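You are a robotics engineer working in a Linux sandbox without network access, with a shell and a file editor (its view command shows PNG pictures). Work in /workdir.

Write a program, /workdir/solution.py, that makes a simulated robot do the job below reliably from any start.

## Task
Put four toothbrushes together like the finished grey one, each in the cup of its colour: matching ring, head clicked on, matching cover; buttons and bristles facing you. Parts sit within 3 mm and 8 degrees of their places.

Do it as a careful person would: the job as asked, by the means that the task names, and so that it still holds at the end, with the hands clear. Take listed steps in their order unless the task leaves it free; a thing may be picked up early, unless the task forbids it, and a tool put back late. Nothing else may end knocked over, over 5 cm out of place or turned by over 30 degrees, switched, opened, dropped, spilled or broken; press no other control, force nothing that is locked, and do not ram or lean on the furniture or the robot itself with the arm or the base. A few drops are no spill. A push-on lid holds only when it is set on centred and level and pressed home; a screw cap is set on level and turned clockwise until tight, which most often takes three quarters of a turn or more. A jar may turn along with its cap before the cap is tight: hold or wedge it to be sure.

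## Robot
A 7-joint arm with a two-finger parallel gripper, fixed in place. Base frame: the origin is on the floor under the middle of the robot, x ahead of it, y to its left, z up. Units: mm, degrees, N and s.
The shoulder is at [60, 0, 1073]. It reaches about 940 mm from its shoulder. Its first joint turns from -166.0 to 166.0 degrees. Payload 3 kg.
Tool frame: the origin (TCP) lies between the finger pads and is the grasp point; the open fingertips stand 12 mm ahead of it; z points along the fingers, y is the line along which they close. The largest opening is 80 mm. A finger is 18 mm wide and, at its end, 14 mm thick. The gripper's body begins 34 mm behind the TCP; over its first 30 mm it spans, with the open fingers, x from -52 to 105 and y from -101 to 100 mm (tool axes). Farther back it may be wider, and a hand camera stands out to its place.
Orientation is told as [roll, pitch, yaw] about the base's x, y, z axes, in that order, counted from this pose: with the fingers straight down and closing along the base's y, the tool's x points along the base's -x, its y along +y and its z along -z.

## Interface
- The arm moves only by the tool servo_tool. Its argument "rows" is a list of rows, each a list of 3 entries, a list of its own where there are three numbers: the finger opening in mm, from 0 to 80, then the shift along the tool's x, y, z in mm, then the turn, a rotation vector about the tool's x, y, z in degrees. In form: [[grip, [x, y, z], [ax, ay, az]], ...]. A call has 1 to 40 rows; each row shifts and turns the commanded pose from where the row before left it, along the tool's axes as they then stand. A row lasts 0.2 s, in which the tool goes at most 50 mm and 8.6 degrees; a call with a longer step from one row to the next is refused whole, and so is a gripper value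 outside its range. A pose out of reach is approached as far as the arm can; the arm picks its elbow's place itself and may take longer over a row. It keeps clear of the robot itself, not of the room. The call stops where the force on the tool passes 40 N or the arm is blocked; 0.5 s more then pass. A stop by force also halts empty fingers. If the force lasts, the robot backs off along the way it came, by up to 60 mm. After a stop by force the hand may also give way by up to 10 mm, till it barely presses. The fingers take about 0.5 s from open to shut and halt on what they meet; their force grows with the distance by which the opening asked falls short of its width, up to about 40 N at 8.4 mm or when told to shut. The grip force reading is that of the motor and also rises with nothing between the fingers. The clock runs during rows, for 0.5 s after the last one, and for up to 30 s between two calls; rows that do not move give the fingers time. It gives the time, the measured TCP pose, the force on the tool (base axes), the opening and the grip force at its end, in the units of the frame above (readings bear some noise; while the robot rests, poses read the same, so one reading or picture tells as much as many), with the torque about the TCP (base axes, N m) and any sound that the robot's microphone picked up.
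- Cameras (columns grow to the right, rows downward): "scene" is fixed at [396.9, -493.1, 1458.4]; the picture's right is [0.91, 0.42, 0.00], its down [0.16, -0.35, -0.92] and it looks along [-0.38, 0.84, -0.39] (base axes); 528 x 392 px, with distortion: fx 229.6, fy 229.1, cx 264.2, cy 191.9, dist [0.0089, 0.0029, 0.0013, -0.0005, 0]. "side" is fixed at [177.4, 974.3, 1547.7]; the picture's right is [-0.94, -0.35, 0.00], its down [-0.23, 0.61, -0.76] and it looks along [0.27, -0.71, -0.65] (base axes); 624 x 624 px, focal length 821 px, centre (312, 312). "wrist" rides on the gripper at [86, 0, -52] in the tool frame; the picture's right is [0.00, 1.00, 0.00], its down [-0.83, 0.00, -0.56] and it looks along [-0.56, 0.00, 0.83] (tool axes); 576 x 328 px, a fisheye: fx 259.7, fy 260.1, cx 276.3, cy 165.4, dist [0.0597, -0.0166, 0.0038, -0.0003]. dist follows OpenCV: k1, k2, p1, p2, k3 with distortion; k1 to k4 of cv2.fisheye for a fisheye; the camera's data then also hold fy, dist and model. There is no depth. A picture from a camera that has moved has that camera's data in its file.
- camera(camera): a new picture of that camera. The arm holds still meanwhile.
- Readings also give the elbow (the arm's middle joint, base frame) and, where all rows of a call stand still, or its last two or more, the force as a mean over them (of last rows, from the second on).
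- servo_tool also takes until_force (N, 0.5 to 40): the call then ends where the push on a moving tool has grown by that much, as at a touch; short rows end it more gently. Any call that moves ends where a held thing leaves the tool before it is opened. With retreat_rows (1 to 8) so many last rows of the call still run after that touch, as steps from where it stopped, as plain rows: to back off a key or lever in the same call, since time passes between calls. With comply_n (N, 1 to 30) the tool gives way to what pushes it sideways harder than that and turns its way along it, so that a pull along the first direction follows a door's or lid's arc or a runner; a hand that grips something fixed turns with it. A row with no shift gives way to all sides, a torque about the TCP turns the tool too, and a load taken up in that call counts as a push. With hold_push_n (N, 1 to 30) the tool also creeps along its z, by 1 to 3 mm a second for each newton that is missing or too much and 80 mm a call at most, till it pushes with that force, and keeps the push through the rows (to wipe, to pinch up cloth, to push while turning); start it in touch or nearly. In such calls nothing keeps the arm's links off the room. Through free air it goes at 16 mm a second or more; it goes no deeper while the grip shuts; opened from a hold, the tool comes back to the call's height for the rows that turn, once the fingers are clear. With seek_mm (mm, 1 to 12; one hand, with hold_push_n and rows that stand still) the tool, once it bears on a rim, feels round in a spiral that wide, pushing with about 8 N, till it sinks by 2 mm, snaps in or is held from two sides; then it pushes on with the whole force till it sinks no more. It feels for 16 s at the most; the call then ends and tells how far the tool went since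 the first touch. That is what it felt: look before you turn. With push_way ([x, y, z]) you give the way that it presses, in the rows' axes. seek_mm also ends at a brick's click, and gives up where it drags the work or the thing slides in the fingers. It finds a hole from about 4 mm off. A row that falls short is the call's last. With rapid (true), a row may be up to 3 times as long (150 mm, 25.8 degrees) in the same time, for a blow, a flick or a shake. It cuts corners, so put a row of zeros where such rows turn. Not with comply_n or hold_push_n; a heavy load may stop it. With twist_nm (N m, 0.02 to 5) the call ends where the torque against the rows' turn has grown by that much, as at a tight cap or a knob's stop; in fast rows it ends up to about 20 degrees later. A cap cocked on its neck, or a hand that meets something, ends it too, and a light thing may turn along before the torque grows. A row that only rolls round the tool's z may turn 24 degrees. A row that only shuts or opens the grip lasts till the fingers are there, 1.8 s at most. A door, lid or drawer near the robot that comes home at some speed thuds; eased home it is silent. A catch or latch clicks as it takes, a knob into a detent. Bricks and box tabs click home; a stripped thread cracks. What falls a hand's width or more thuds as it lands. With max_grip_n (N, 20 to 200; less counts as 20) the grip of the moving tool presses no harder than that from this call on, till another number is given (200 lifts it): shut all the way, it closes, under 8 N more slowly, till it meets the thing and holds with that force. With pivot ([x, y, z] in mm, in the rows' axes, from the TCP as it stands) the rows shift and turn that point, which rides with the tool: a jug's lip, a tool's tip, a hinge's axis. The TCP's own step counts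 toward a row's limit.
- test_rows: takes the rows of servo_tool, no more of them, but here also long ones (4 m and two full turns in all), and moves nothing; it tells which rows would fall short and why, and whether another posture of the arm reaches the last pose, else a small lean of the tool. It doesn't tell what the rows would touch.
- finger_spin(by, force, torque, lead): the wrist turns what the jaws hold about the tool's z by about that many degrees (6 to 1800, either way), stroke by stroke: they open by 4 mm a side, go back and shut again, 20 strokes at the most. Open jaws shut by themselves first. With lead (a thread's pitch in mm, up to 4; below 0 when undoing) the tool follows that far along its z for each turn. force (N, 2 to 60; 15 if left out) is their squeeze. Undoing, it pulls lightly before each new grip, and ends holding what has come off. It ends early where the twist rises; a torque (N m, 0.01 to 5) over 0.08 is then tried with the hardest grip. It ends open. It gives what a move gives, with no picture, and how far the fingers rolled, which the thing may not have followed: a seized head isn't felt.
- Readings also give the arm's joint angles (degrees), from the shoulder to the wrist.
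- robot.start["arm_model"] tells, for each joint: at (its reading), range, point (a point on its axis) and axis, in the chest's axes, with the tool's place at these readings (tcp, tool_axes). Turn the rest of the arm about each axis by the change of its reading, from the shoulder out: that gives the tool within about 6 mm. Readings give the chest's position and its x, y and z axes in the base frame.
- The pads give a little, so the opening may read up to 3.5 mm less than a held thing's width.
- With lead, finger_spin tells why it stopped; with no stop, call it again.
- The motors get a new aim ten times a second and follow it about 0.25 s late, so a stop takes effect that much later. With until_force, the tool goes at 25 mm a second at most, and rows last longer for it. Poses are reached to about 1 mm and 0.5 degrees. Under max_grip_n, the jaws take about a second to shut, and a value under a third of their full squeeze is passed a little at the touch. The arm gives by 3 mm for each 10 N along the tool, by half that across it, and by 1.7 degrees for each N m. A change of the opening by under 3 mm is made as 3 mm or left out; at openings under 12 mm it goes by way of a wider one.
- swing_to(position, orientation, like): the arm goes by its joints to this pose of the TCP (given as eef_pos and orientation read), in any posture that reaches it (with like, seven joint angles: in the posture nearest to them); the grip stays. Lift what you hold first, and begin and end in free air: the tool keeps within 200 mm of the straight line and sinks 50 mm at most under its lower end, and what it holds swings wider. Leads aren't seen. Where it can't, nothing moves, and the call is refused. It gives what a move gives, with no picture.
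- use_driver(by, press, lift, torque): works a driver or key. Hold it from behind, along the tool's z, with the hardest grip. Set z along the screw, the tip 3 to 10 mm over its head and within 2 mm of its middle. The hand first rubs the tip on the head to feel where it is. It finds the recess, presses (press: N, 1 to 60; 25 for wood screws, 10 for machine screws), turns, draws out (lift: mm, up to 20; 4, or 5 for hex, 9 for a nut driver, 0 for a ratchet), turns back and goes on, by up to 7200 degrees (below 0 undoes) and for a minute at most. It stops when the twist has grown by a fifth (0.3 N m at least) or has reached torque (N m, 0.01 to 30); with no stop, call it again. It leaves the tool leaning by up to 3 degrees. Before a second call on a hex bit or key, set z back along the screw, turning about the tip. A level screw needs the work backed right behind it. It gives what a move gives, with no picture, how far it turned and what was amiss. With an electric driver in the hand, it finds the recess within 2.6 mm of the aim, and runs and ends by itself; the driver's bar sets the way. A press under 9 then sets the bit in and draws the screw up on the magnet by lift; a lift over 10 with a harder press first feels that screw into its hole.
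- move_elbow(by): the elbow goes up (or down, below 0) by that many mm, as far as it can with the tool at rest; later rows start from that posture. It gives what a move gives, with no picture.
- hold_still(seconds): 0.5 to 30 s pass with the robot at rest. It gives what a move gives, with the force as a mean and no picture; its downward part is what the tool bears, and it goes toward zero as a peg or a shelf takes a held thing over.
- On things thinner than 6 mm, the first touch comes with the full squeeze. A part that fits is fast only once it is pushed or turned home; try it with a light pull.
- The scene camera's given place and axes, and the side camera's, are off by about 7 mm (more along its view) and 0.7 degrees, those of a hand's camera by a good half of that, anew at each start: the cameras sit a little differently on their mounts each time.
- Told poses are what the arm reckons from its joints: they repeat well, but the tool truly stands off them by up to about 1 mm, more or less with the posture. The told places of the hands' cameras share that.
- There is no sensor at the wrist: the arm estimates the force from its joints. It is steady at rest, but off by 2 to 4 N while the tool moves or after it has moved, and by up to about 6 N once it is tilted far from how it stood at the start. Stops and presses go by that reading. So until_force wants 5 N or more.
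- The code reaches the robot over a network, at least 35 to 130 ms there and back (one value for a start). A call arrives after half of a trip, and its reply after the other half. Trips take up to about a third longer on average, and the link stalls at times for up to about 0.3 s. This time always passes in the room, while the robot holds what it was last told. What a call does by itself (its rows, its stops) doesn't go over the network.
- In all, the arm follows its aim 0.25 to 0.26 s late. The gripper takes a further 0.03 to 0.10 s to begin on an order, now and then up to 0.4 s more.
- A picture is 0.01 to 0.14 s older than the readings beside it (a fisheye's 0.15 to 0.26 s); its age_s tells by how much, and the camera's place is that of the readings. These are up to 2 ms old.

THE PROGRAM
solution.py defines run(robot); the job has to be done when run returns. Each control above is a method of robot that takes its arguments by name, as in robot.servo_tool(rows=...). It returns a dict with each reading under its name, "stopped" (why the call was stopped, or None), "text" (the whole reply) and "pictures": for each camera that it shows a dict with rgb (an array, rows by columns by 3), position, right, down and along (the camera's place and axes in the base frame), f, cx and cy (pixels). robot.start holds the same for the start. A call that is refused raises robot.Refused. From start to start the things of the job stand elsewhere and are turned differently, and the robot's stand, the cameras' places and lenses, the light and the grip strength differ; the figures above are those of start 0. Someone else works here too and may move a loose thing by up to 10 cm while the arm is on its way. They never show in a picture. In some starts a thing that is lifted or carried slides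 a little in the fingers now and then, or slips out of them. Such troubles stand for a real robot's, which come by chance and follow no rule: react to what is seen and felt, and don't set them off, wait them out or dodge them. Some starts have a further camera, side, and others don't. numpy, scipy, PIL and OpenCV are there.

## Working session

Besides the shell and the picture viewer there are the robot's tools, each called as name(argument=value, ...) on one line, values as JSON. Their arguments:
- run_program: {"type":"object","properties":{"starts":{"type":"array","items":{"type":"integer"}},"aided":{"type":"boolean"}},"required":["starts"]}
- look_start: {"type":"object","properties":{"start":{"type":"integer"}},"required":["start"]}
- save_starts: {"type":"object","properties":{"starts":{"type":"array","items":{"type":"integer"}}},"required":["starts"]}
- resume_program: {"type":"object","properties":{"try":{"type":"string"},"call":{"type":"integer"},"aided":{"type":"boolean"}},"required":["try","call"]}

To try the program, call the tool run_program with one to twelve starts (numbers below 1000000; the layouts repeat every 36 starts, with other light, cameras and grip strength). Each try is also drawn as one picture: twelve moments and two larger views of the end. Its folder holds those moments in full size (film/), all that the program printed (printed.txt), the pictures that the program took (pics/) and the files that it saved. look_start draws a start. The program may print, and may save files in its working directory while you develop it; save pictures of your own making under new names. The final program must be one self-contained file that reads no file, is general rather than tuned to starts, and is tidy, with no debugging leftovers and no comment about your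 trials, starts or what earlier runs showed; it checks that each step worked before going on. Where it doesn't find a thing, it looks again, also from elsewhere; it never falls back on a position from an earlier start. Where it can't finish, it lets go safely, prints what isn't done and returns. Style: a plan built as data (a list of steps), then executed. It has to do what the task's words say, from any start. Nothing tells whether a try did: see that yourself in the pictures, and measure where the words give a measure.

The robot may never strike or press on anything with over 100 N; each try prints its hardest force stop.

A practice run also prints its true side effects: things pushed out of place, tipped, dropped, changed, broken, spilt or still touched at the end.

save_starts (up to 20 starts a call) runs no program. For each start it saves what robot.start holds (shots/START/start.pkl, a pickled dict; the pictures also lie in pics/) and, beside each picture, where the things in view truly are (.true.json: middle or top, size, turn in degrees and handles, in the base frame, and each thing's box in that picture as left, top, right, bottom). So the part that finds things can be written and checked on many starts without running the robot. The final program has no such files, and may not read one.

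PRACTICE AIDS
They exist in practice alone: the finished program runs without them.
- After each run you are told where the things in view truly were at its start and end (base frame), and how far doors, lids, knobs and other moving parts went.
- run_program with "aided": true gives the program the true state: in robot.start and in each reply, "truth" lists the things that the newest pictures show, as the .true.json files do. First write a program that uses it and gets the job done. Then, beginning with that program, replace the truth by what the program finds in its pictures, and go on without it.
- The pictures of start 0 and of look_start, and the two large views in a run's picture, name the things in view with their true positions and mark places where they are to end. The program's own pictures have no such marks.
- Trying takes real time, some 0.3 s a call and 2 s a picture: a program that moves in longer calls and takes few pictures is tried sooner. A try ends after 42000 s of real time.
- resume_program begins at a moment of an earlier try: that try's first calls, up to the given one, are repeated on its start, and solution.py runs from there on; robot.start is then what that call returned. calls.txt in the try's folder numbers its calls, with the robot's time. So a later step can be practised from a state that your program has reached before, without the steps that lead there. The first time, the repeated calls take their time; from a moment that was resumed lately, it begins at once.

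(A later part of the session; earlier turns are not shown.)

```bash
cd /workdir && cat t35.py; grep -l "left the tool" runs/*/log.txt | tr '\n' ' '
```

```text
from dv import *
for run in sys.argv[1:]:
    C=rec.read(run); s=int(run.split('start')[1]); H=[t for t in L[s%36] if 'handle' in t['name']][2]
    F=inv(shift(np.array(H['centre'])*(1,1,0)+860*Z)@turn(H['yaw']*Z)); uv=lambda p:apply(F,np.array(p,float)).round()
    for i,(n,kw,r) in enumerate(C):
        if 'left the tool' in str(r.get('stopped')):
            p=[c[2] for c in C[:i] if 'eef_pos' in c[2]][-1]
            before=[t for c in C[:i] if c[0]=='camera' for t in c[2].get('truth',[])]
            after=[t for c in C[i:i+30] if c[0]=='camera' for t in c[2].get('truth',[])]
            new={}
            for t in after:
                c=np.array(t.get('centre',t.get('middle')))
                if not any(b['name']==t['name'] and norm(c-b.get('centre',b.get('middle')))<2 for b in before): new[t['name'],tuple((c/8).round())]=(t['name'],uv(c),t['tilt'])
            print(run[5:],i,'from',uv(p['eef_pos']),'to',uv(r['eef_pos']),'w',p['gripper_width'],r['gripper_width'],r['stopped'][11:18],'of',len(kw['rows']),r.get('heard'),list(new.values()))
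runs/014_start9/log.txt runs/015_start11/log.txt runs/015_start9/log.txt runs/023_start12/log.txt runs/023_start14/log.txt runs/023_start15/log.txt runs/023_start16/log.txt runs/023_start43/log.txt runs/023_start49/log.txt runs/024_start15/log.txt runs/025_start28/log.txt runs/026_start22/log.txt runs/026_start24/log.txt runs/026_start27/log.txt runs/026_start29/log.txt runs/026_start30/log.txt runs/026_start32/log.txt runs/027_start18/log.txt runs/027_start20/log.txt runs/027_start27/log.txt runs/027_start3/log.txt runs/027_start30/log.txt runs/027_start35/log.txt runs/028_start11/log.txt runs/028_start14/log.txt runs/028_start20/log.txt runs/028_start26/log.txt runs/028_start32/log.txt runs/028_start35/log.txt runs/028_start5/log.txt runs/028_start9/log.txt runs/029_start121/log.txt runs/029_start124/log.txt runs/038_start2021/log.txt runs/040_start2018/log.txt runs/040_start2028/log.txt runs/042_start2042/log.txt runs/043_start2029/log.txt runs/043_start2031/log.txt runs/043_start2034/log.txt runs/043_start2038/log.txt runs/043_start2046/log.txt runs/043_start2047/log.txt runs/043_start2048/log.txt runs/043_start2049/log.txt runs/044_start2029/log.txt runs/052_start3035/log.txt runs/052_start3048/log.txt 
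```

```bash
cd /workdir && R=""; for f in $(grep -l "left the tool" runs/*/log.txt); do d=$(dirname $f); if ! grep -q DROP $f && [ -f $d/rec.pkl ]; then R="$R $d"; fi; done; timeout 560 python t35.py $R 2>&1 | sed -E 's/array\(//g; s/ +/ /g; s/(toothbrush|bristle|marker|brush) //g; s/\.,/,/g; s/\.\]/]/g' | cut -c1-260
```

```text
014_start9 109 from [ 56. -0. 140] to [ 57. -0. 190] w 22.1 0.0 row 7: of 8 None [('handle', [ 85, -68, 26]), 99), ('head', [ 18, -110, 16]), 85), ('head', [159, -37, 15]), 91), ('head', [162, -56, 50]), 9)]
023_start16 159 from [111. 0. 124] to [111. 1. 174] w 24.4 3.6 row 6: of 8 None []
038_start2021 245 from [ 75. -90. 72] to [144. -88. 160] w 18.2 0.0 row 12: of 29 thud [('ring', [128, -89, 12]), 0)]
040_start2018 372 from [ 136. -155. 65] to [ 100. -152. 71] w 17.7 0.0 row 8: of 22 None [('cover', [ 95, -144, 18]), 90)]
040_start2018 416 from [ 93. -144. 24] to [ 93. -145. 66] w 17.7 0.0 row 6: of 9 None []
040_start2028 245 from [ -0. -167. 73] to [ 104. -143. 140] w 20.6 0.0 row 7: of 28 None [('cover', [ 130, -157, 17]), 90)]
040_start2028 398 from [102. -99. 24] to [ 101. -100. 75] w 17.7 9.3 row 8: of 9 None [('cover', [ 130, -102, 18]), 90)]
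040_start2028 443 from [ 130. -101. 24] to [ 130. -102. 55] w 17.7 3.8 row 5: of 9 None [('cover', [ 128, -103, 18]), 90)]
042_start2042 289 from [ 210. -102. 65] to [ 210. -103. 115] w 17.7 0.0 row 4: of 32 None [('cover', [162, -69, 17]), 90)]
044_start2029 214 from [112. -53. 76] to [112. -52. 126] w 11.8 0.0 row 7: of 9 None []
044_start2029 281 from [147. -57. 72] to [ 109. -132. 72] w 20.0 6.7 row 9: of 10 None [('cover', [ 102, -168, 17]), 90)]
044_start2029 397 from [ 54. -136. 23] to [ 54. -136. 73] w 20.7 0.0 row 8: of 9 None []
052_start3035 389 from [ 132. -191. 21] to [ 143. -148. 70] w 20.7 2.7 row 13: of 14 None [('cover', [ 148, -136, 22]), 0)]
052_start3048 306 from [-31. -27. 86] to [222. -57. 274] w 20.0 0.0 row 13: of 22 thud [('cover', [180, -53, 22]), 0)]
052_start3048 427 from [ 7. -143. 23] to [ 18. -133. 74] w 20.7 8.9 row 11: of 12 None [('cover', [ 3, -160, 18]), 90)]
```

```bash
cd /workdir && cat > solution.py <<'E'
import sys,numpy as np
def run(robot):
    sys.stdout=open('/workdir/exp.txt','a',buffering=1)
    r=robot.start
    print([r.get(k) for k in ('t','eef_pos','orientation','ft_force','gripper_width','stopped','heard')])
    for k in range(3):
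        print(r['t'],r.get('heard'),[(t['centre'],t['tilt']) for t in r['truth'] if 'centre' in t and 'cover' in t['name']])
        r=robot.hold_still(seconds=.5)
E
rm -f exp.txt
```

```text
(no output)
```

resume_program(try="063_start3095", call=313, aided=true)

```text
start 3095: the program ran to its end; ended at 606 s after 3 calls; force stops 0; side effects: tb cover blue on the floor; picture: runs/065_start3095/film.png
truly, at the start (base frame, mm): toothbrush handle middle [538.0, 577.0, 950.0], turned -45.0 degrees; marker ring middle [440.0, 432.0, 872.0], turned 28.0 degrees; bristle cover middle [683.0, 459.0, 874.0], turned 117.0 degrees; toothbrush handle middle [498.0, 616.0, 950.0], turned -45.0 degrees; marker ring middle [539.0, 366.0, 864.0], turned 141.0 degrees; bristle cover middle [413.0, 500.0, 882.0], turned -39.0 degrees; toothbrush handle middle [459.0, 656.0, 950.0], turned -45.0 degrees; marker ring middle [327.0, 548.0, 872.0], turned -112.0 degrees; bristle cover middle [581.0, 333.0, 874.0], turned -92.0 degrees; toothbrush handle middle [577.0, 537.0, 950.0], turned -45.0 degrees; marker ring middle [564.0, 270.0, 864.0], turned 40.0 degrees; bristle cover middle [384.0, 465.0, 874.0], turned -75.0 degrees; brush head middle [420.0, 617.0, 910.0], turned -45.0 degrees; brush head middle [460.0, 578.0, 910.0], turned -45.0 degrees; brush head middle [499.0, 538.0, 910.0], turned -45.0 degrees; brush head middle [539.0, 498.0, 910.0], turned -45.0 degrees
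truly, at the end (base frame, mm): toothbrush handle middle [598.0, 421.0, 958.0], turned -46.0 degrees; marker ring middle [440.0, 432.0, 872.0], turned 28.0 degrees; bristle cover middle [478.0, 462.0, 882.0], turned 60.0 degrees; toothbrush handle middle [633.0, 386.0, 958.0], turned -45.0 degrees; marker ring middle [633.0, 386.0, 1015.0], turned -141.0 degrees; bristle cover middle [413.0, 500.0, 882.0], turned -39.0 degrees; toothbrush handle middle [667.0, 350.0, 958.0], turned -45.0 degrees; marker ring middle [667.0, 349.0, 1015.0], turned -112.0 degrees; bristle cover middle [581.0, 333.0, 874.0], turned -92.0 degrees; toothbrush handle middle [704.0, 315.0, 958.0], turned -44.0 degrees; marker ring middle [704.0, 315.0, 1015.0], turned 71.0 degrees; bristle cover middle [929.0, -9.0, 9.0], turned -105.0 degrees; brush head middle [420.0, 617.0, 910.0], turned -45.0 degrees; brush head middle [460.0, 578.0, 910.0], turned -45.0 degrees; brush head middle [666.0, 348.0, 1062.0], turned -45.0 degrees; brush head middle [702.0, 313.0, 1062.0], turned -45.0 degrees
```

resume_program(try="063_start3092", call=324, aided=true)

```text
start 3092: the program ran to its end; ended at 630 s after 3 calls; force stops 0; side effects: tb cover yellow on the floor; picture: runs/066_start3092/film.png
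truly, at the start (base frame, mm): toothbrush handle middle [538.0, 577.0, 950.0], turned -45.0 degrees; marker ring middle [451.0, 535.0, 872.0], turned -36.0 degrees; bristle cover middle [312.0, 519.0, 874.0], turned 11.0 degrees; toothbrush handle middle [498.0, 616.0, 950.0], turned -45.0 degrees; marker ring middle [470.0, 373.0, 864.0], turned 54.0 degrees; bristle cover middle [346.0, 570.0, 882.0], turned -112.0 degrees; toothbrush handle middle [459.0, 656.0, 950.0], turned -45.0 degrees; marker ring middle [391.0, 437.0, 864.0], turned 29.0 degrees; bristle cover middle [650.0, 502.0, 874.0], turned -36.0 degrees; toothbrush handle middle [577.0, 537.0, 950.0], turned -45.0 degrees; marker ring middle [493.0, 483.0, 872.0], turned 114.0 degrees; bristle cover middle [528.0, 366.0, 874.0], turned 100.0 degrees; brush head middle [420.0, 617.0, 910.0], turned -45.0 degrees; brush head middle [460.0, 578.0, 910.0], turned -45.0 degrees; brush head middle [499.0, 538.0, 910.0], turned -45.0 degrees; brush head middle [539.0, 498.0, 910.0], turned -45.0 degrees
truly, at the end (base frame, mm): toothbrush handle middle [598.0, 420.0, 958.0], turned -45.0 degrees; marker ring middle [598.0, 421.0, 1015.0], turned -170.0 degrees; bristle cover middle [312.0, 519.0, 874.0], turned 11.0 degrees; toothbrush handle middle [632.0, 386.0, 958.0], turned -45.0 degrees; marker ring middle [632.0, 386.0, 1015.0], turned 85.0 degrees; bristle cover middle [346.0, 570.0, 882.0], turned -112.0 degrees; toothbrush handle middle [668.0, 350.0, 958.0], turned -46.0 degrees; marker ring middle [668.0, 350.0, 1015.0], turned 74.0 degrees; bristle cover middle [-11.0, -714.0, 10.0], turned -75.0 degrees; toothbrush handle middle [703.0, 315.0, 958.0], turned -45.0 degrees; marker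 ring middle [703.0, 315.0, 1015.0], turned 55.0 degrees; bristle cover middle [700.0, 312.0, 1092.0], turned 135.0 degrees; brush head middle [420.0, 617.0, 910.0], turned -45.0 degrees; brush head middle [630.0, 384.0, 1062.0], turned -45.0 degrees; brush head middle [666.0, 348.0, 1062.0], turned -45.0 degrees; brush head middle [701.0, 313.0, 1062.0], turned -45.0 degrees
```

```bash
cd /workdir && cat exp.txt; cp clean.py solution.py
```

```text
[602.4, [481.9, 437.7, 1027.9], [0.1, 0.0, 24.3], [0.1, 0.9, 0.7], 0.0, 'stopped in row 6: the held thing left the tool; the commanded pose is now the measured one', None]
602.4 None [([478.0, 462.0, 882.0], 0), ([413.0, 500.0, 882.0], 0), ([581.0, 333.0, 874.0], 0), ([326.0, 347.0, 449.0], 123)]
603.5 thud, thud [([478.0, 462.0, 882.0], 0), ([413.0, 500.0, 882.0], 0), ([581.0, 333.0, 874.0], 0), ([897.0, -59.0, 19.0], 104)]
604.5 None [([478.0, 462.0, 882.0], 0), ([413.0, 500.0, 882.0], 0), ([581.0, 333.0, 874.0], 0), ([929.0, -9.0, 9.0], 90)]
[626.8, [518.1, 419.6, 1075.0], [0.1, 0.0, 145.4], [-0.7, 2.0, -0.1], 5.2, 'stopped in row 8: the held thing left the tool; the commanded pose is now the measured one', 'thud']
626.8 thud [([312.0, 519.0, 874.0], 0), ([346.0, 570.0, 882.0], 0), ([619.0, 112.0, 842.0], 169), ([700.0, 312.0, 1092.0], 4)]
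627.9 thud, thud, thud, thud [([312.0, 519.0, 874.0], 0), ([346.0, 570.0, 882.0], 0), ([3.0, -701.0, 26.0], 79), ([700.0, 312.0, 1092.0], 4)]
629.0 None [([312.0, 519.0, 874.0], 0), ([346.0, 570.0, 882.0], 0), ([-11.0, -714.0, 10.0], 90), ([700.0, 312.0, 1092.0], 4)]
```

```bash
cd /workdir && ls && wc -l src/*.py && cat src/a_base.py src/c_arm.py
```

```text
__pycache__
bak
build.py
cal0.py
carries.pkl
clean.py
col.py
crop.py
devlib.py
devsolution.py
dv.py
e1.py
e10.py
e11.py
e2.py
e3.py
e4.py
e5.py
e6.py
e7.py
e8.py
e9.py
ed.py
ends
exp.py
exp.txt
fallen.pkl
fallen2.pkl
final.py
fing.py
fit0.py
hack_drop.py
layouts.pkl
lg.py
lt.sh
m3.npy
mont.py
o1.txt
o2.txt
orth.py
pat.sh
peek.pkl
peek.py
peek2018.pkl
pics
pp.py
pv.py
rec.py
resume.pkl
runs
sc3.pkl
sheet.py
shots
sol.py
solution.py
src
start0
summ.py
t1.py
t10.py
t11.py
t12.py
t13.py
t14.py
t15.py
t16.py
t17.py
t18.py
t19.py
t2.py
t20.py
t21.py
t22.py
t23.py
t24.py
t25.py
t26.py
t27.py
t3.py
t30.py
t31.py
t32.py
t33.py
t34.py
t35.py
t4.py
t40.py
t41.py
t42.py
t43.py
t44.py
t45.py
t46.py
t47.py
t48.py
t49.py
t5.py
t50.py
t51.py
t52.py
t53.py
t54.py
t55.py
t56.py
t57.py
t58.py
t59.py
t6.py
t60.py
t61.py
t62.py
t63.py
t64.py
t65.py
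t66.py
t66.txt
t67.py
t68.py
t69.py
t7.py
t70.py
t71.py
t72.py
t73.py
t74.py
t75.py
t76.py
t77.py
t78.py
t79.py
t8.py
t80.py
t81.py
t82.py
t83.py
t84.py
t85.py
t86.py
t87.py
t88.py
t89.py
t9.py
t90.py
t91.py
t92.py
t93.py
t94.py
t95.py
t96.py
tl.py
v
vis0.py
  179 src/a_base.py
  464 src/b_view.py
  164 src/c_arm.py
  220 src/d_room.py
  389 src/e_scene.py
  432 src/f_work.py
 1848 total
"""Assemble four toothbrushes in the cups of their colours.

The wrist camera surveys the worktop and part models are fitted to the outlines in its pictures.
A plan (a list of steps) is built from that and then executed. Every step looks at its part again,
picks a grasp that clears the surroundings, and is checked by touch and by sight.
Units are mm, degrees and N; poses are 4 x 4 matrices in the base frame.
"""
import itertools
from collections import Counter, namedtuple
from contextlib import suppress
from copy import copy
from dataclasses import dataclass, replace
from functools import partial

import cv2
import numpy as np
from numpy.linalg import inv, norm
from scipy import ndimage, optimize
from scipy.spatial.transform import Rotation

# ---------------------------------------------------------------- geometry

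X, Y, Z = np.eye(3)


def unit(v):
    return v / (norm(v, axis=-1, keepdims=True) + 1e-12)


def shift(v):
    pose = np.eye(4)
    pose[:3, 3] = v
    return pose


def turn(rotvec):
    pose = np.eye(4)
    pose[:3, :3] = cv2.Rodrigues(np.radians(rotvec, dtype=float))[0]
    return pose


def turn_about(point, rotvec):
    return shift(point) @ turn(rotvec) @ shift(-point)


def rotvec_of(pose):
    return Rotation.from_matrix(pose[:3, :3]).as_rotvec(degrees=True)


def tilt_between(a, b):
    """The shortest rotation vector that takes direction a to direction b."""
    axis = np.cross(a, b)
    return unit(axis) * np.degrees(np.arctan2(norm(axis), a @ b))


def moved_to(pose, position):
    return shift(position - pose[:3, 3]) @ pose


def apply(pose, points):
    return points @ pose[:3, :3].T + pose[:3, 3]


def bearing(v):
    return np.degrees(np.arctan2(v[1], v[0]))


def heading(angle):
    return turn(angle * Z)[:3, 0]


def wrap(angle):
    return (angle + 180) % 360 - 180


def depth_inside(points, point):
    """How far a point is inside the hull of the points, seen from above."""
    return cv2.pointPolygonTest(cv2.convexHull(points[:, :2].astype(np.float32)), point[:2].tolist(), True)


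def lattice(*axes):
    return np.stack(np.meshgrid(*axes, indexing="ij"), -1).astype(float)


def box(xs, ys, zs):
    return lattice(xs, ys, zs).reshape(-1, 3)


def lathe(*profile):
    """Points of a round body, from (radius, height) pairs."""
    angles = np.linspace(0, 2 * np.pi, 36, endpoint=False)
    return np.array([(r * np.cos(a), r * np.sin(a), z) for r, z in profile for a in angles])


# ---------------------------------------------------------------- parts

COLOURS = ("yellow", "pink", "teal", "blue")

# A part's frame has its origin under its foot, z along its axis and its front towards -y.
#   pieces: its convex bodies, whose outline shows above the height `hidden` while it stands
#   extras: further bodies that only take up room
#   marks:  flat patches of another tint, with the way that they face and a step to beside them
#   seat:   where its foot belongs on the part below it, and `entry`: how far it slides on
Shape = namedtuple("Shape", "size pieces hidden extras marks seat entry", defaults=(-1, [], [], (0, 0, 0), 0))
Mark = namedtuple("Mark", "tint corners normal aside")
SHAPES = {
    "cup": Shape((38, 38, 26), [lathe((17.5, 0), (19.2, 26))], hidden=16),
    "handle": Shape((27, 27, 135), [lathe((13.5, 0), (13.5, 105), (12.9, 115), (12, 122), (11, 131), (9.7, 135))],
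                    hidden=36, extras=[lathe((4, 135), (4, 166))],
                    marks=[Mark("white", box((-6, 6), (-14.2, -12.3), (53, 103)), -Y, 38 * Z)],
                    entry=27),
    "ring": Shape((19, 19, 9), [lathe((9.5, 0), (9.5, 9))], seat=(0, 0, 135), entry=31),
    "head": Shape((14, 14, 84), [lathe((7, 0), (7, 24), (4, 36))],
                  extras=[box((-6.3, 6.3), (-12, 3), (60, 84))],
                  marks=[Mark("blue", box((-1.8, 1.8), (-12, -11.5), (63.5, 81.3)), -Y, 5.3 * X),
                         Mark("blue", box((-1.8, 1.8), (-12, -3.2), (80.5, 81.3)), Z, 5.3 * X)],
                  seat=(0, 0, 9), entry=22),
    "cover": Shape((17.5, 20.8, 28.8), [box((-8.75, 8.75), (-10.4, 10.4), (0, 28.8))],
                   seat=(0, -5, 57.6), entry=27),
}
KINDS = tuple(SHAPES)  # from the bottom up
NECK = lathe((3.5, 38), (3.5, 58))  # of a head; it shows well only when that lies


@dataclass(eq=False)
class Part:
    kind: str
    colour: str
    pose: np.ndarray
    match: float = 0.0  # the share of its outline that the last fit found
    faced: bool = False  # whether its front has been seen

    def __str__(self):
        return f"{self.colour} {self.kind}"

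    @property
    def shape(self):
        return SHAPES[self.kind]

    @property
    def foot(self):
        return self.pose[:3, 3]

    @property
    def axis(self):
        return self.pose[:3, 2]

    @property
    def centre(self):
        return self.foot + self.axis * self.shape.size[2] / 2

    @property
    def upright(self):
        return self.axis[2] > .995

    @property
    def fallen(self):
        return self.axis[2] < .8

    @property
    def small(self):
        return self.kind in ("ring", "cover")

    @property
    def tint(self):
        return "pale" if self.colour == "white" and self.fallen else self.colour

    @property
    def bodies(self):
        return [apply(self.pose, body) for body in self.shape.pieces + self.shape.extras]

    def turned(self, rotvec):
        """Its pose after a turn about its centre."""
        return turn_about(self.centre, rotvec) @ self.pose

    def seat_on(self, below):
        return below.pose @ shift(self.shape.seat)


# ---------------------------------------------------------------- the arm

DOWN = turn(180 * Y)  # the tool with its fingers down, at no yaw
SHOULDER = np.array([60.0, 0.0, 1073.0])
MIDDLE_YAW = 45  # the yaw, counted from the arm's bearing, with the last joint at mid-range
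GENTLE, FIRM = 20, 200  # limits of the grip
EMPTY = 1.5  # shut fingers read less than this


class Setback(Exception):
    """Something did not go as it should."""


def tool_pose(position, yaw, tilt=(0, 0, 0)):
    return shift(position) @ turn(tilt) @ turn(yaw * Z) @ DOWN


def tool_terms(pose):
    """The position, yaw and tilt of a pose, with the yaw wound as the last joint can take it."""
    tilt = tilt_between(-Z, pose[:3, 2])
    middle = bearing(pose[:3, 3] - SHOULDER) + MIDDLE_YAW
    return pose[:3, 3], middle + wrap(bearing(-(turn(-tilt) @ pose)[:3, 0]) - middle), tilt


def between(start, goal, step, swing):
    """Poses on the straight way to a goal, at most `step` mm and about `swing` degrees apart."""
    first, last = tool_terms(start), tool_terms(goal)
    length, yaw, tilt = (norm(b - a) for a, b in zip(first, last))
    count = int(max(length / step, np.hypot(yaw + tilt / 3, tilt) / swing)) + 1
    return [tool_pose(*(a + (b - a) * k / count for a, b in zip(first, last))) for k in range(1, count + 1)]


def wrist_and_elbow(pose, sway=0.0):
    """Roughly where the wrist and the elbow are for a tool pose, with the elbow up or swayed aside."""
    along = pose[:3, 2]
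    back = pose[:3, 3] - 207 * along
    elbow = SHOULDER + 300 * Z
    for _ in range(2):
        wrist = back + 88 * unit(elbow - back - along * (along @ (elbow - back)))
        span, way = norm(wrist - SHOULDER), unit(wrist - SHOULDER)
        out = np.clip((span ** 2 + 327 ** 2 - 393 ** 2) / (2 * span), -327, 327)
        up = unit(Z - way * way[2] + sway * (way[1] * X - way[0] * Y))
        elbow = SHOULDER + out * way + np.sqrt(327 ** 2 - out ** 2) * up
    return wrist, elbow


def stretch(pose):
    """How far the wrist is from the shoulder; the arm is straight at 720 mm."""
    return norm(wrist_and_elbow(pose)[0] - SHOULDER)


def comfortable(pose):
    """Whether the arm holds this pose well inside its reach and its joints' ranges."""
    wrist, elbow = wrist_and_elbow(pose)
    forearm = unit(wrist - elbow) @ pose[:3, :3]
    position, yaw, _ = tool_terms(pose)
    rolls = wrap(np.array([bearing(-forearm), yaw - bearing(position - SHOULDER)]) - MIDDLE_YAW)
    return 260 < norm(wrist - SHOULDER) < 695 and abs(rolls).max() < 146 and forearm[2] < .94


def leftward(place):
    """What lies at a place is easiest for the arm to stand up with its top pointing this way."""
    return heading(bearing(place - SHOULDER) + 85)


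def within_reach(pose):
    """The pose, drawn in towards the robot and turned back as far as the arm needs."""
    position, yaw, tilt = tool_terms(pose)
    middle = bearing(position - SHOULDER) + MIDDLE_YAW
    pose = tool_pose(position, np.clip(yaw, middle - 138, middle + 138), tilt)
    while stretch(pose) > 680:
        pose = shift(5 * unit((SHOULDER - position) * (1, 1, 0))) @ pose
    return pose


class Arm:
    def __init__(self, robot):
        self.robot = robot
        self.reading = robot.start
        self.grip = self.opening
        self.squeeze = GENTLE
        self.sounds = ""

    @property
    def pose(self):
        pose = shift(self.reading["eef_pos"])
        pose[:3, :3] = Rotation.from_euler("xyz", self.reading["orientation"], degrees=True).as_matrix()
        return pose @ DOWN

    @property
    def opening(self):
        return float(np.clip(self.reading["gripper_width"], 0, 80))

    def _rows(self, goals, step, swing):
        poses = [self.pose]
        for goal in goals:
            if len(poses) == 1 or not np.allclose(poses[-1], goal):
                poses += between(poses[-1], goal, step, swing) + [goal]
        changes = [inv(a) @ b for a, b in zip(poses, poses[1:])]
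        return [[self.grip, change[:3, 3].tolist(), rotvec_of(change).tolist()] for change in changes]

    def _still(self, count):
        return [[self.grip, [0, 0, 0], [0, 0, 0]]] * count

    def _send(self, rows, **options):
        """Run rows; tells whether they were stopped."""
        for first in range(0, len(rows), 40):
            self.reading = self.robot.servo_tool(rows=rows[first:first + 40], max_grip_n=self.squeeze, **options)
            self.sounds += str(self.reading.get("heard") or "")
            if self.reading["stopped"] or "out of reach" in self.reading["text"]:
                return True
        return False

    def can_reach(self, *goals):
        return "would fall short" not in self.robot.test_rows(rows=self._rows(goals, 300, 60))

    def move(self, *goals, step=40):
        """Go through free air and come to rest."""
        if self._send(self._rows(goals, step, 8) + self._still(2)):
            raise Setback(f"the arm fell short ({self.reading['stopped'] or 'out of reach'})")

    def lower(self, goal, force):
        """Line up over a goal and go slowly down to it, or until a touch of that force.
        Tells how far above the goal the tool ends."""
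        lined_up = shift(max(self.height_over(goal) - 2, 0) * Z) @ goal
        self._send(self._rows([lined_up, goal], 4, 2), until_force=force)
        return self.height_over(goal)

    def height_over(self, pose):
        return self.pose[2, 3] - pose[2, 3]

    def rise(self, height):
        self.move(shift(height * Z) @ self.pose, step=12)

    def set_grip(self, opening, squeeze=GENTLE):
        self.grip, self.squeeze = float(min(opening, 80)), squeeze
        if self._send(self._still(4)):  # the jolt of the first touch can halt the fingers
            self._send(self._still(4))

    def feels_something(self):
        """Shut the fingers; tells whether there is anything between them."""
        self.set_grip(0, self.squeeze)
        return self.opening > EMPTY

    def unwind(self):
        """An upper arm that has rolled over comes back only with the hand drawn in, high up."""
        if abs(self.reading["joint angles"][2]) > 85:
            print("   unwind", self.reading["joint angles"])  # dev
            ahead = bearing(self.pose[:3, 3] - SHOULDER)
            drawn_in = tool_pose(SHOULDER + 400 * heading(ahead) + 120 * Z, ahead)
            with suppress(Setback):
                self.rise(-self.height_over(drawn_in))
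            self.move(drawn_in)
            for _ in range(2):
                self.reading = self.robot.move_elbow(by=100)

    def keep_elbow_up(self):
        usual = wrist_and_elbow(self.pose)[1]
        if norm(usual - self.reading["elbow"]) > 70:
            print("   elbow", round(norm(usual - self.reading["elbow"])), end=" ")  # dev
            self.reading = self.robot.move_elbow(by=float(max(usual[2] - self.reading["elbow"][2], 0) + 20))
            print(round(norm(usual - self.reading["elbow"])))  # dev
```

```bash
cd /workdir && cat src/f_work.py
```

```text
# ---------------------------------------------------------------- the skills

HOVER = 50  # the hand pauses this far above a grasp or a seat
TOUCH = 6


class Worker:
    """Carries out the steps of a plan."""

    def __init__(self, robot):
        self.arm = Arm(robot)
        self.scene = Scene(self.arm)
        self.held = self.hold = None  # the part in the fingers, and the tool's pose in its frame
        self.width = 0  # what the fingers read with that hold
        self.faults = []

    # -- getting about

    def load(self):
        """The fingers and what they hold, as points in the tool frame; the part may slide down."""
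        points = [fingers(*sorted((self.arm.grip, self.arm.opening)))]
        for body in replace(self.held, pose=inv(self.hold)).bodies if self.held else []:
            points += [body, body + 10 * Z]
        return np.vstack(points)

    def travel(self, goal):
        if not self.held:
            self.arm.unwind()
        self.arm.keep_elbow_up()
        front = -self.scene.frame[:3, 1]
        try:
            self.arm.move(*self.scene.terrain().route(self.arm.pose, goal, self.load(), front, self.scene.worktop))
        except Setback:
            self.scene.blocked.append(goal)
            raise

    def in_sight(self, part, tool, terrain):
        lens = (tool @ self.scene.camera.mount)[:3, 3]
        return terrain.gaps(np.linspace(part.centre, lens, 60)[8:])[3] > 0

    def look_at(self, part, yaws, offset=HOVER * Z):
        """A close picture of a part, from whichever of the yaws gives the best view."""
        terrain, around = self.scene.terrain(), self.scene.terrain(without=self.scene.stack_of(part))
        options = []
        for yaw in yaws:
            tool = tool_pose(part.centre + offset, yaw)
            for _ in range(3):
                tool = within_reach(tool)
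                tool[2, 3] = max(tool[2, 3], terrain.safe_height(tool, self.load()))
            flaws = terrain.failures(tool) + (not self.in_sight(part, tool, around))
            turned_back = abs(wrap(tool_terms(tool)[1] - yaw))
            options.append((norm(tool[:3, 3] - part.centre) + 3 * turned_back + 300 * flaws, tool))
        self.travel(min(options, key=lambda option: option[0])[1])
        return self.scene.look()

    def find_front(self, handle):
        """Go round a standing handle until its button is seen; gives that view."""
        for side in (0, 70, 140, -70, -140):
            yaw = bearing(self.scene.frame[:3, 1]) + side
            view = self.look_at(handle, [yaw], 95 * Z - 60 * heading(yaw))
            face(handle, [view])
            if handle.faced:
                handle.pose = handle.pose @ turn(spin_error(handle, view) * Z)
                return view
        raise Setback("its button is not seen")

    # -- picking up

    def choose(self, part, goals, stack=()):
        for move in self.scene.moves(part, goals, stack)[:20]:
            stops = [shift(height * Z) @ pose @ move.hold for pose in (part.pose, move.goal)
                     for height in (HOVER, 0, HOVER)]
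            if self.arm.can_reach(*stops):
                self.arm.grip = move.width + 2 * GAP
                return move
        raise Setback("there is no room to grasp it")

    def fetch(self, part, goals, stack=()):
        """Look at a part closely and lift it in a grasp that suits one of the goals; gives that goal."""
        move = self.choose(part, goals(), stack)
        across, fan = np.array([70, -70, 110, -110]), np.array([0, 25, -25])
        if part.upright:
            sides = [tool_terms(part.pose @ move.hold)[1] + across]
        else:
            sides = [bearing(part.axis) + turns for turns in (fan, across, fan + 180)]
        views = [self.look_at(part, yaws) for yaws in sides]
        around = self.scene.terrain(without=[part])
        for _ in range(3):
            grasp = part.pose @ move.hold
            self.travel(shift(HOVER * Z) @ grasp)
            views.append(self.scene.look())
            settle(part, views)
            if part.kind == "head" and part.upright:
                face(part, views)
            clear = [view for view in views if self.in_sight(part, view.tool, around)] or views
            if rate(part, clear[-1:]) < FOUND / 2:
                raise Setback("it is not where it was")
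            if is_near(grasp, part.pose @ move.hold, 4, 8):
                break
            move = self.choose(part, goals(), stack)
        else:
            raise Setback("its pose stays unclear")
        print("   grasp", round(move.cost), round(move.hold[2, 3]), [(round(t[1]), round(norm(t[2]))) for t in (tool_terms(part.pose @ move.hold), tool_terms(move.goal @ move.hold))])  # dev
        self.pinch(part, move)
        # Closing has centred the part between the pads and squared it to them.
        slip = (inv(part.pose @ move.hold) @ self.arm.pose)[:3, 3] * (1, 0, 1)
        self.held, self.hold, self.width = part, move.hold @ shift(slip), self.arm.opening
        self.scene.loose.remove(part)
        self.lift()
        if self.has_slid():
            self.let_go(part.pose)
            raise Setback("it slid in the fingers")
        self.check_hold(self.scene.look())
        return move.goal

    def lift(self):
        """Lift the held part and, near the worktop's edge, draw it in as far as there is room."""
        terrain, load, clear = self.scene.terrain(), self.load(), shift(20 * Z) @ self.arm.pose
        ends = [shift(length * heading(angle)) @ clear for length in (0, 15, 30, 45) for angle in range(0, 360, 30)]
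        ends.sort(key=lambda end: -min(depth_inside(self.scene.worktop, end[:3, 3]), 40))
        roomy = (end for end in ends if all(terrain.clearance(pose, load) > 4 for pose in between(clear, end, 5, 5)))
        end = next(roomy, clear) if self.held.small else clear
        self.arm.move(clear, end, shift((HOVER - 20) * Z) @ end, step=12)

    def pinch(self, part, move):
        grasp = part.pose @ move.hold
        if all(self.arm.lower(shift(height * Z) @ grasp, TOUCH) + height > 3 for height in (25, 0, 0)):
            self.scene.blocked.append(grasp)
            raise Setback("something is in the way of the fingers")
        self.arm.set_grip(0, GENTLE if part.small else FIRM)
        for _ in range(3):  # a head that is caught askew comes round with each new grip
            if part.kind == "head" and part.upright and self.arm.opening >= move.width:
                self.arm.set_grip(move.width + 2 * GAP)
                self.arm.set_grip(0, FIRM)
        least = move.width - 1.8 if part.kind == "cover" and move.exact else move.width * .4
        print("   w", self.arm.opening)  # dev
        if not least < self.arm.opening < move.width + 2.2:
            raise Setback(f"the fingers closed to {self.arm.opening:.0f} mm")

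    def has_slid(self):
        """A handle tapers towards its top, so the opening tells whether it has slid down, and how far."""
        if self.held.kind != "handle" or self.held.fallen or self.arm.opening > self.width - 1.2:
            return False
        self.width = self.arm.opening
        self.hold = moved_to(self.hold, np.interp(self.width, (10, 23), (160, 124)) * Z)
        print("   slid", self.width)  # dev
        return True

    def check_hold(self, view):
        """See how the part sits in the fingers now; it may have slid down or swung. Tells whether
        it seems askew beyond that."""
        if self.arm.opening < EMPTY:
            raise Setback("it slipped out of the fingers")
        expected = replace(self.held, pose=view.tool @ inv(self.hold))
        if expected.kind == "handle" or expected.tint == "pale":
            return self.has_slid()
        poses = [shift(-slide * Z) @ expected.pose for slide in np.arange(0, min(expected.shape.size[2], 30), 4)]
        axes = turn(tilt_between(view.tool[:3, 2], -Z)) @ view.tool
        trials = [replace(expected, pose=pose) for pose in poses]
        fit(trials, [view], (.1, .1, 2, .05, 1, .05), (8, 5, 3, 2, 2), axes, held=True)
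        seen = best_of(trials)
        fits_better = seen.match > max(FOUND / 3, 1.5 * rate(expected, [view], held=True))
        if fits_better and norm(seen.foot - expected.foot) > 1.5:
            print("   hold", round(seen.match, 2), round(rate(expected, [view], held=True), 2), ((seen.foot - expected.foot) @ axes[:3, :3]).round(1), rotvec_of(inv(view.tool) @ seen.pose @ self.hold).round(1))  # dev
            self.hold = inv(seen.pose) @ view.tool
        return seen.small and seen.match < FOUND

    # -- putting down

    def release(self, twist=0, girth=0):
        self.held = None
        self.arm.set_grip(max(self.arm.opening, girth) + 2 * GAP)
        if twist:
            self.arm.move(shift(1.5 * Z) @ self.arm.pose @ turn(twist * Y))
        self.arm.rise(HOVER)

    def slide_on(self, seat, entry):
        """Lower the held part onto its seat; where it lands on the rim, feel around for the way in."""
        front = bearing(-self.scene.frame[:3, 1])
        around = [radius * heading(front + angle) for radius in (2, 4) for angle in range(0, 360, 120 // radius)]
        if self.held.kind == "handle":  # its foot can swing far along the pads
            swing = unit(np.cross((seat @ self.hold)[:3, 1], Z))
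            around = [length * swing for length in (3, -3, 6, -6, 9, -9, 12, -12, 15, -15)] + around
        self.arm.lower(shift((entry + 6) * Z) @ seat @ self.hold, TOUCH)
        home, depths = 3, itertools.chain([3], itertools.repeat(8))  # what glides on freely needs only a touch
        if self.held.kind == "cover":  # it fits loosely and settles by itself, so it is not pressed on the head
            home, depths = 5, itertools.repeat(-3)
        for attempt, offset in enumerate([0 * X] * 2 + around):
            for enough, depth in zip((home, entry - 7), depths):
                short = self.arm.lower(shift(offset - depth * Z) @ seat @ self.hold, TOUCH + 2) - depth
                print("   short", round(short, 1))  # dev
                if short < enough:
                    return
            if attempt:
                self.arm.move(shift(offset + (short + 4) * Z) @ seat @ self.hold, step=4)
            elif self.check_hold(self.scene.look()):
                break
        raise Setback("it does not go on")

    def click(self):
        """Press down, harder and harder, until a click is heard; tells whether it is."""
        for force in (20, 28, 34):
            self.arm.lower(shift(-28 * Z) @ self.arm.pose, force)
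            print("   push", force, self.arm.sounds)  # dev
            if "snap" in self.arm.sounds or "click" in self.arm.sounds:
                return True
        return False

    def sits_right(self, part, view):
        seen = replace(part)
        freedom = (.2, .2, 20, .02, .02, 30) if part.small else (.5, .5, .5, .02, .02, .02)
        fit([seen], [view], freedom, WIDE)
        error = inv(part.pose) @ seen.pose
        print("   seen", round(seen.match, 2), error[:3, 3].round(1), rotvec_of(error).round(0))  # dev
        return seen.match > FOUND / 3 and abs(error[2, 3]) < 3 and norm(rotvec_of(error)) < 8

    def is_twisted(self, cover, view):
        seen = replace(cover)
        fit([seen], [view], (20, 20, .2, 2, .02, 30), WIDE, cover.pose)
        print("   twist", round(seen.match, 2), rotvec_of(inv(cover.pose) @ seen.pose).round(1))  # dev
        return seen.match > FOUND and abs(rotvec_of(inv(cover.pose) @ seen.pose)[2]) > 3

    def leave(self, part):
        """Let go of a part on its seat and look at it. A cover that turns as it settles is pinched square again."""
        grasp = self.arm.pose
        for attempt in range(3):
            if attempt:
                self.arm.lower(grasp, TOUCH)
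                self.arm.set_grip(0)
            self.release()
            view = self.scene.look()
            if part.kind != "cover" or not self.is_twisted(part, view):
                break
        return view

    def put_down(self, spot):
        self.travel(shift(HOVER * Z) @ spot @ self.hold)
        self.check_hold(self.scene.look())
        if not self.held.small and replace(self.held, pose=spot).upright:
            self.slide_on(spot, STANDS[self.held.kind][1])
        self.let_go(spot)

    def let_go(self, spot):
        part = self.held
        girth = 24 if part.kind == "head" else 0  # the rising fingers have to pass its bristles, wherever they point
        for twist in (0, 15, -15):  # to wipe off what clings to a pad
            if self.arm.lower(shift(-8 * Z) @ spot @ self.hold, TOUCH) > 11:
                self.arm.lower(shift(-8 * Z) @ spot @ self.hold, TOUCH)
            self.release(twist, girth)
            if not (part.small and self.arm.feels_something()):
                break
        self.arm.set_grip(max(self.width, girth) + 2 * GAP)
        part.pose = levelled(replace(part, pose=spot)).pose
        self.scene.loose.append(part)

    # -- the steps

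    def explore(self):
        self.scene.explore()

    def review(self):
        self.withdraw()
        self.scene.review()

    def fit_on(self, part, colour):
        stack = self.scene.stacks[colour]
        if part.kind == "handle" and not part.faced:
            self.find_front(part)
        seat = self.fetch(part, lambda: seats(part, stack[-1]), stack)
        self.travel(shift(HOVER * Z) @ seat @ self.hold)
        view = self.scene.look()
        self.check_hold(view)
        if part.kind in ("ring", "head"):
            seat = shift(self.scene.track(stack, view)) @ seat
        self.arm.sounds = ""
        self.slide_on(seat, part.shape.entry)
        if self.arm.opening < EMPTY:
            raise Setback("it slipped out of the fingers")
        if part.kind == "head" and not self.click():
            self.faults.append(f"the {colour} brush's head has not clicked")
        part.pose = part.seat_on(stack[-1])
        if not self.sits_right(part, self.leave(part)):
            raise Setback("it is not seen in its place")
        stack.append(part)

    def square(self, colour):
        """Turn a handle in its cup, a little at a time, until its button faces the robot."""
        cup, handle, *_ = stack = self.scene.stacks[colour]
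        for _ in range(12):
            self.scene.track(stack, self.find_front(handle))
            spin = rotvec_of(inv(cup.pose) @ handle.pose)[2]
            print("   spin", round(spin, 1))  # dev
            if abs(spin) < 4.5:
                return
            goal = handle.pose @ turn(-np.clip(spin, -20, 20) * Z)
            move = self.choose(handle, [Goal(0, goal)])
            self.travel(shift(HOVER * Z) @ handle.pose @ move.hold)
            self.pinch(handle, move)
            self.arm.move(goal @ move.hold)
            handle.pose = goal
            self.release()
        self.faults.append(f"the {colour} brush does not face the front")

    def set_aside(self, part):
        """Stand a part on a free spot of the board; a small one may take several goes."""
        for _ in range(3):
            self.put_down(self.fetch(part, partial(self.scene.resting_poses, part)))
            if part.upright or not (part.small and self.scene.can_stand_up(part)):
                return

    def inspect(self, colour):
        """Note what a brush lacks, or that it no longer stands right."""
        stack = self.scene.stacks[colour]
        if KINDS[len(stack):]:
            self.faults.append(f"the {colour} brush lacks its {', '.join(KINDS[len(stack):])}")
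        elif not self.sits_right(stack[-1], self.look_at(stack[-1], [bearing(self.scene.frame[:3, 1])])):
            self.faults.append(f"the {colour} brush stands askew")

    def put_back(self):
        if self.held and self.arm.feels_something():
            self.put_down(self.held.pose)

    def withdraw(self):
        """Set down whatever is still held, open the fingers and go up over everything."""
        if self.held and self.arm.opening > EMPTY:
            self.arm.lower(shift(-self.arm.height_over(self.scene.frame) * Z) @ self.arm.pose, TOUCH)
        self.held = None
        if self.arm.grip == 0:
            self.arm.set_grip(self.arm.opening + 2 * GAP)
        position, yaw, _ = tool_terms(self.arm.pose)
        self.travel(within_reach(tool_pose(np.append(position[:2], self.scene.frame[2, 3] + 290), yaw)))
        self.arm.grip = 80.0


# ---------------------------------------------------------------- the plan

# `purpose` is the colour of a brush and the kind of part that it is about to get.
Step = namedtuple("Step", "action arguments purpose", defaults=((), None))
Option = namedtuple("Option", "cost colour part aside")
EASY = 20  # a move that costs more is worth avoiding
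PATIENCE = 18  # so many steps may be spent on one purpose
LAG = .8  # each brush is built so many parts behind its neighbour, which leaves room for the hand


def best_option(scene, stack, worlds):
    """The easiest way to get a brush its next part. `worlds` has the parts as they stand before each
    fit so far, and `aside` tells before which of those the part is to be set aside, if at all."""
    colour = stack[0].colour
    options = [Option(np.inf, colour, None, None)]
    choice = [part for part in scene.loose if part in worlds[-1] and is_next(part, stack)]
    for part in sorted(choice, key=lambda part: norm(part.foot - stack[0].foot)):
        # What lies behind the rack is better fetched before the brushes wall it in.
        delays = 6 * scene.is_behind_rack(part) * np.arange(len(worlds)).clip(max=5)
        if part.upright:
            cost = least_cost(scene.moves(part, seats(part, stack[-1]), stack, worlds[-1])) + delays[-1]
            options.append(Option(cost, colour, part, None))
            if cost < EASY:
                break
        if part.small or not part.upright or options[-1].cost == np.inf:
            earliest = 0 if part.small or not part.upright else len(worlds) - 1
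            for moment in reversed(range(earliest, len(worlds))):
                cost = least_cost(picks(part, scene.terrain(worlds[moment], [part]))) + delays[moment]
                options.append(Option(cost + EASY + part.upright * moment / 4, colour, part, moment))
    return min(options, key=lambda option: option.cost)


def make_plan(scene, spent):
    """The steps that are left, up to where the scene has to be surveyed again."""
    stacks = {colour: list(stack) for colour, stack in scene.stacks.items()}
    worlds, stages = [scene.parts], []
    hemmed_in = [part.colour for part in scene.loose if part.kind == "handle" and part.fallen
                 and not (scene.is_behind_rack(part) or scene.can_stand_up(part))]

    def urgency(stack):
        """A fallen handle that is hemmed in, or a part that gives trouble, waits until the board is emptier."""
        colour, kind = stack[0].colour, KINDS[len(stack)]
        troubles = spent[colour, kind] // (2 if kind == "cover" else 4)
        return len(stack) + LAG * list(stacks).index(colour) + 2 * troubles + 2.5 * (colour in hemmed_in)

    while due := [stack for stack in stacks.values()
                  if KINDS[len(stack):] and spent[stack[0].colour, KINDS[len(stack)]] < PATIENCE]:
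        due.sort(key=urgency)
        options = (best_option(scene, stack, worlds) for stack in due)
        nothing = Option(np.inf, due[0][0].colour, None, None)
        cost, colour, part, aside = next((option for option in options if option.part), nothing)
        stack = stacks[colour]
        purpose = colour, KINDS[len(stack)]
        print(f"{colour[0]}{purpose[1][:2]}:{cost:.0f}" + ("" if aside is None else f"@{aside}"), end=" ")  # dev
        stages.append([])
        review = Step(Worker.review, (), purpose)
        if part is None:
            return sum(stages, []) + [review]
        if aside is not None:
            stages[aside].insert(0, Step(Worker.set_aside, (part,), purpose))
            if not part.small:
                return sum(stages[:aside], []) + [stages[aside][0], review]
        if part.kind == "head":
            stages[-1].append(Step(Worker.square, (colour,), purpose))
        stages[-1].append(Step(Worker.fit_on, (part, colour), purpose))
        stack.append(replace(part, pose=part.seat_on(stack[-1])))
        worlds.append([stack[-1] if other is part else other for other in worlds[-1]])
    return sum(stages, [])


def execute(plan, worker, spent):
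    """Carry out steps until one goes wrong; tells whether all went well."""
    print()  # dev
    for action, arguments, purpose in plan:
        spent[purpose] += 1
        print(action.__name__, *arguments, worker.arm.robot.n)  # dev
        try:
            action(worker, *arguments)
        except (Setback, worker.arm.robot.Refused) as trouble:
            print("SETBACK", worker.arm.robot.n, action.__name__.replace("_", " "), *arguments[:1], "-", trouble)  # dev
            print("Setback in", action.__name__.replace("_", " "), *arguments[:1], "-", trouble)  # final
            return False
    return True


def run(robot):
    worker, spent = Worker(robot), Counter()
    if not any(execute([Step(Worker.explore)], worker, spent) for _ in range(2)):
        print("Not done: the parts were not found.")
        return
    while plan := make_plan(worker.scene, spent):
        if not execute(plan, worker, spent):
            execute([Step(Worker.put_back)], worker, spent)
            execute([Step(Worker.review)], worker, spent)
    for step in [Step(Worker.inspect, (colour,)) for colour in worker.scene.stacks] + [Step(Worker.withdraw)]:
        execute([step], worker, spent)
    for fault in worker.faults:
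        print(f"Not done: {fault}.")
```

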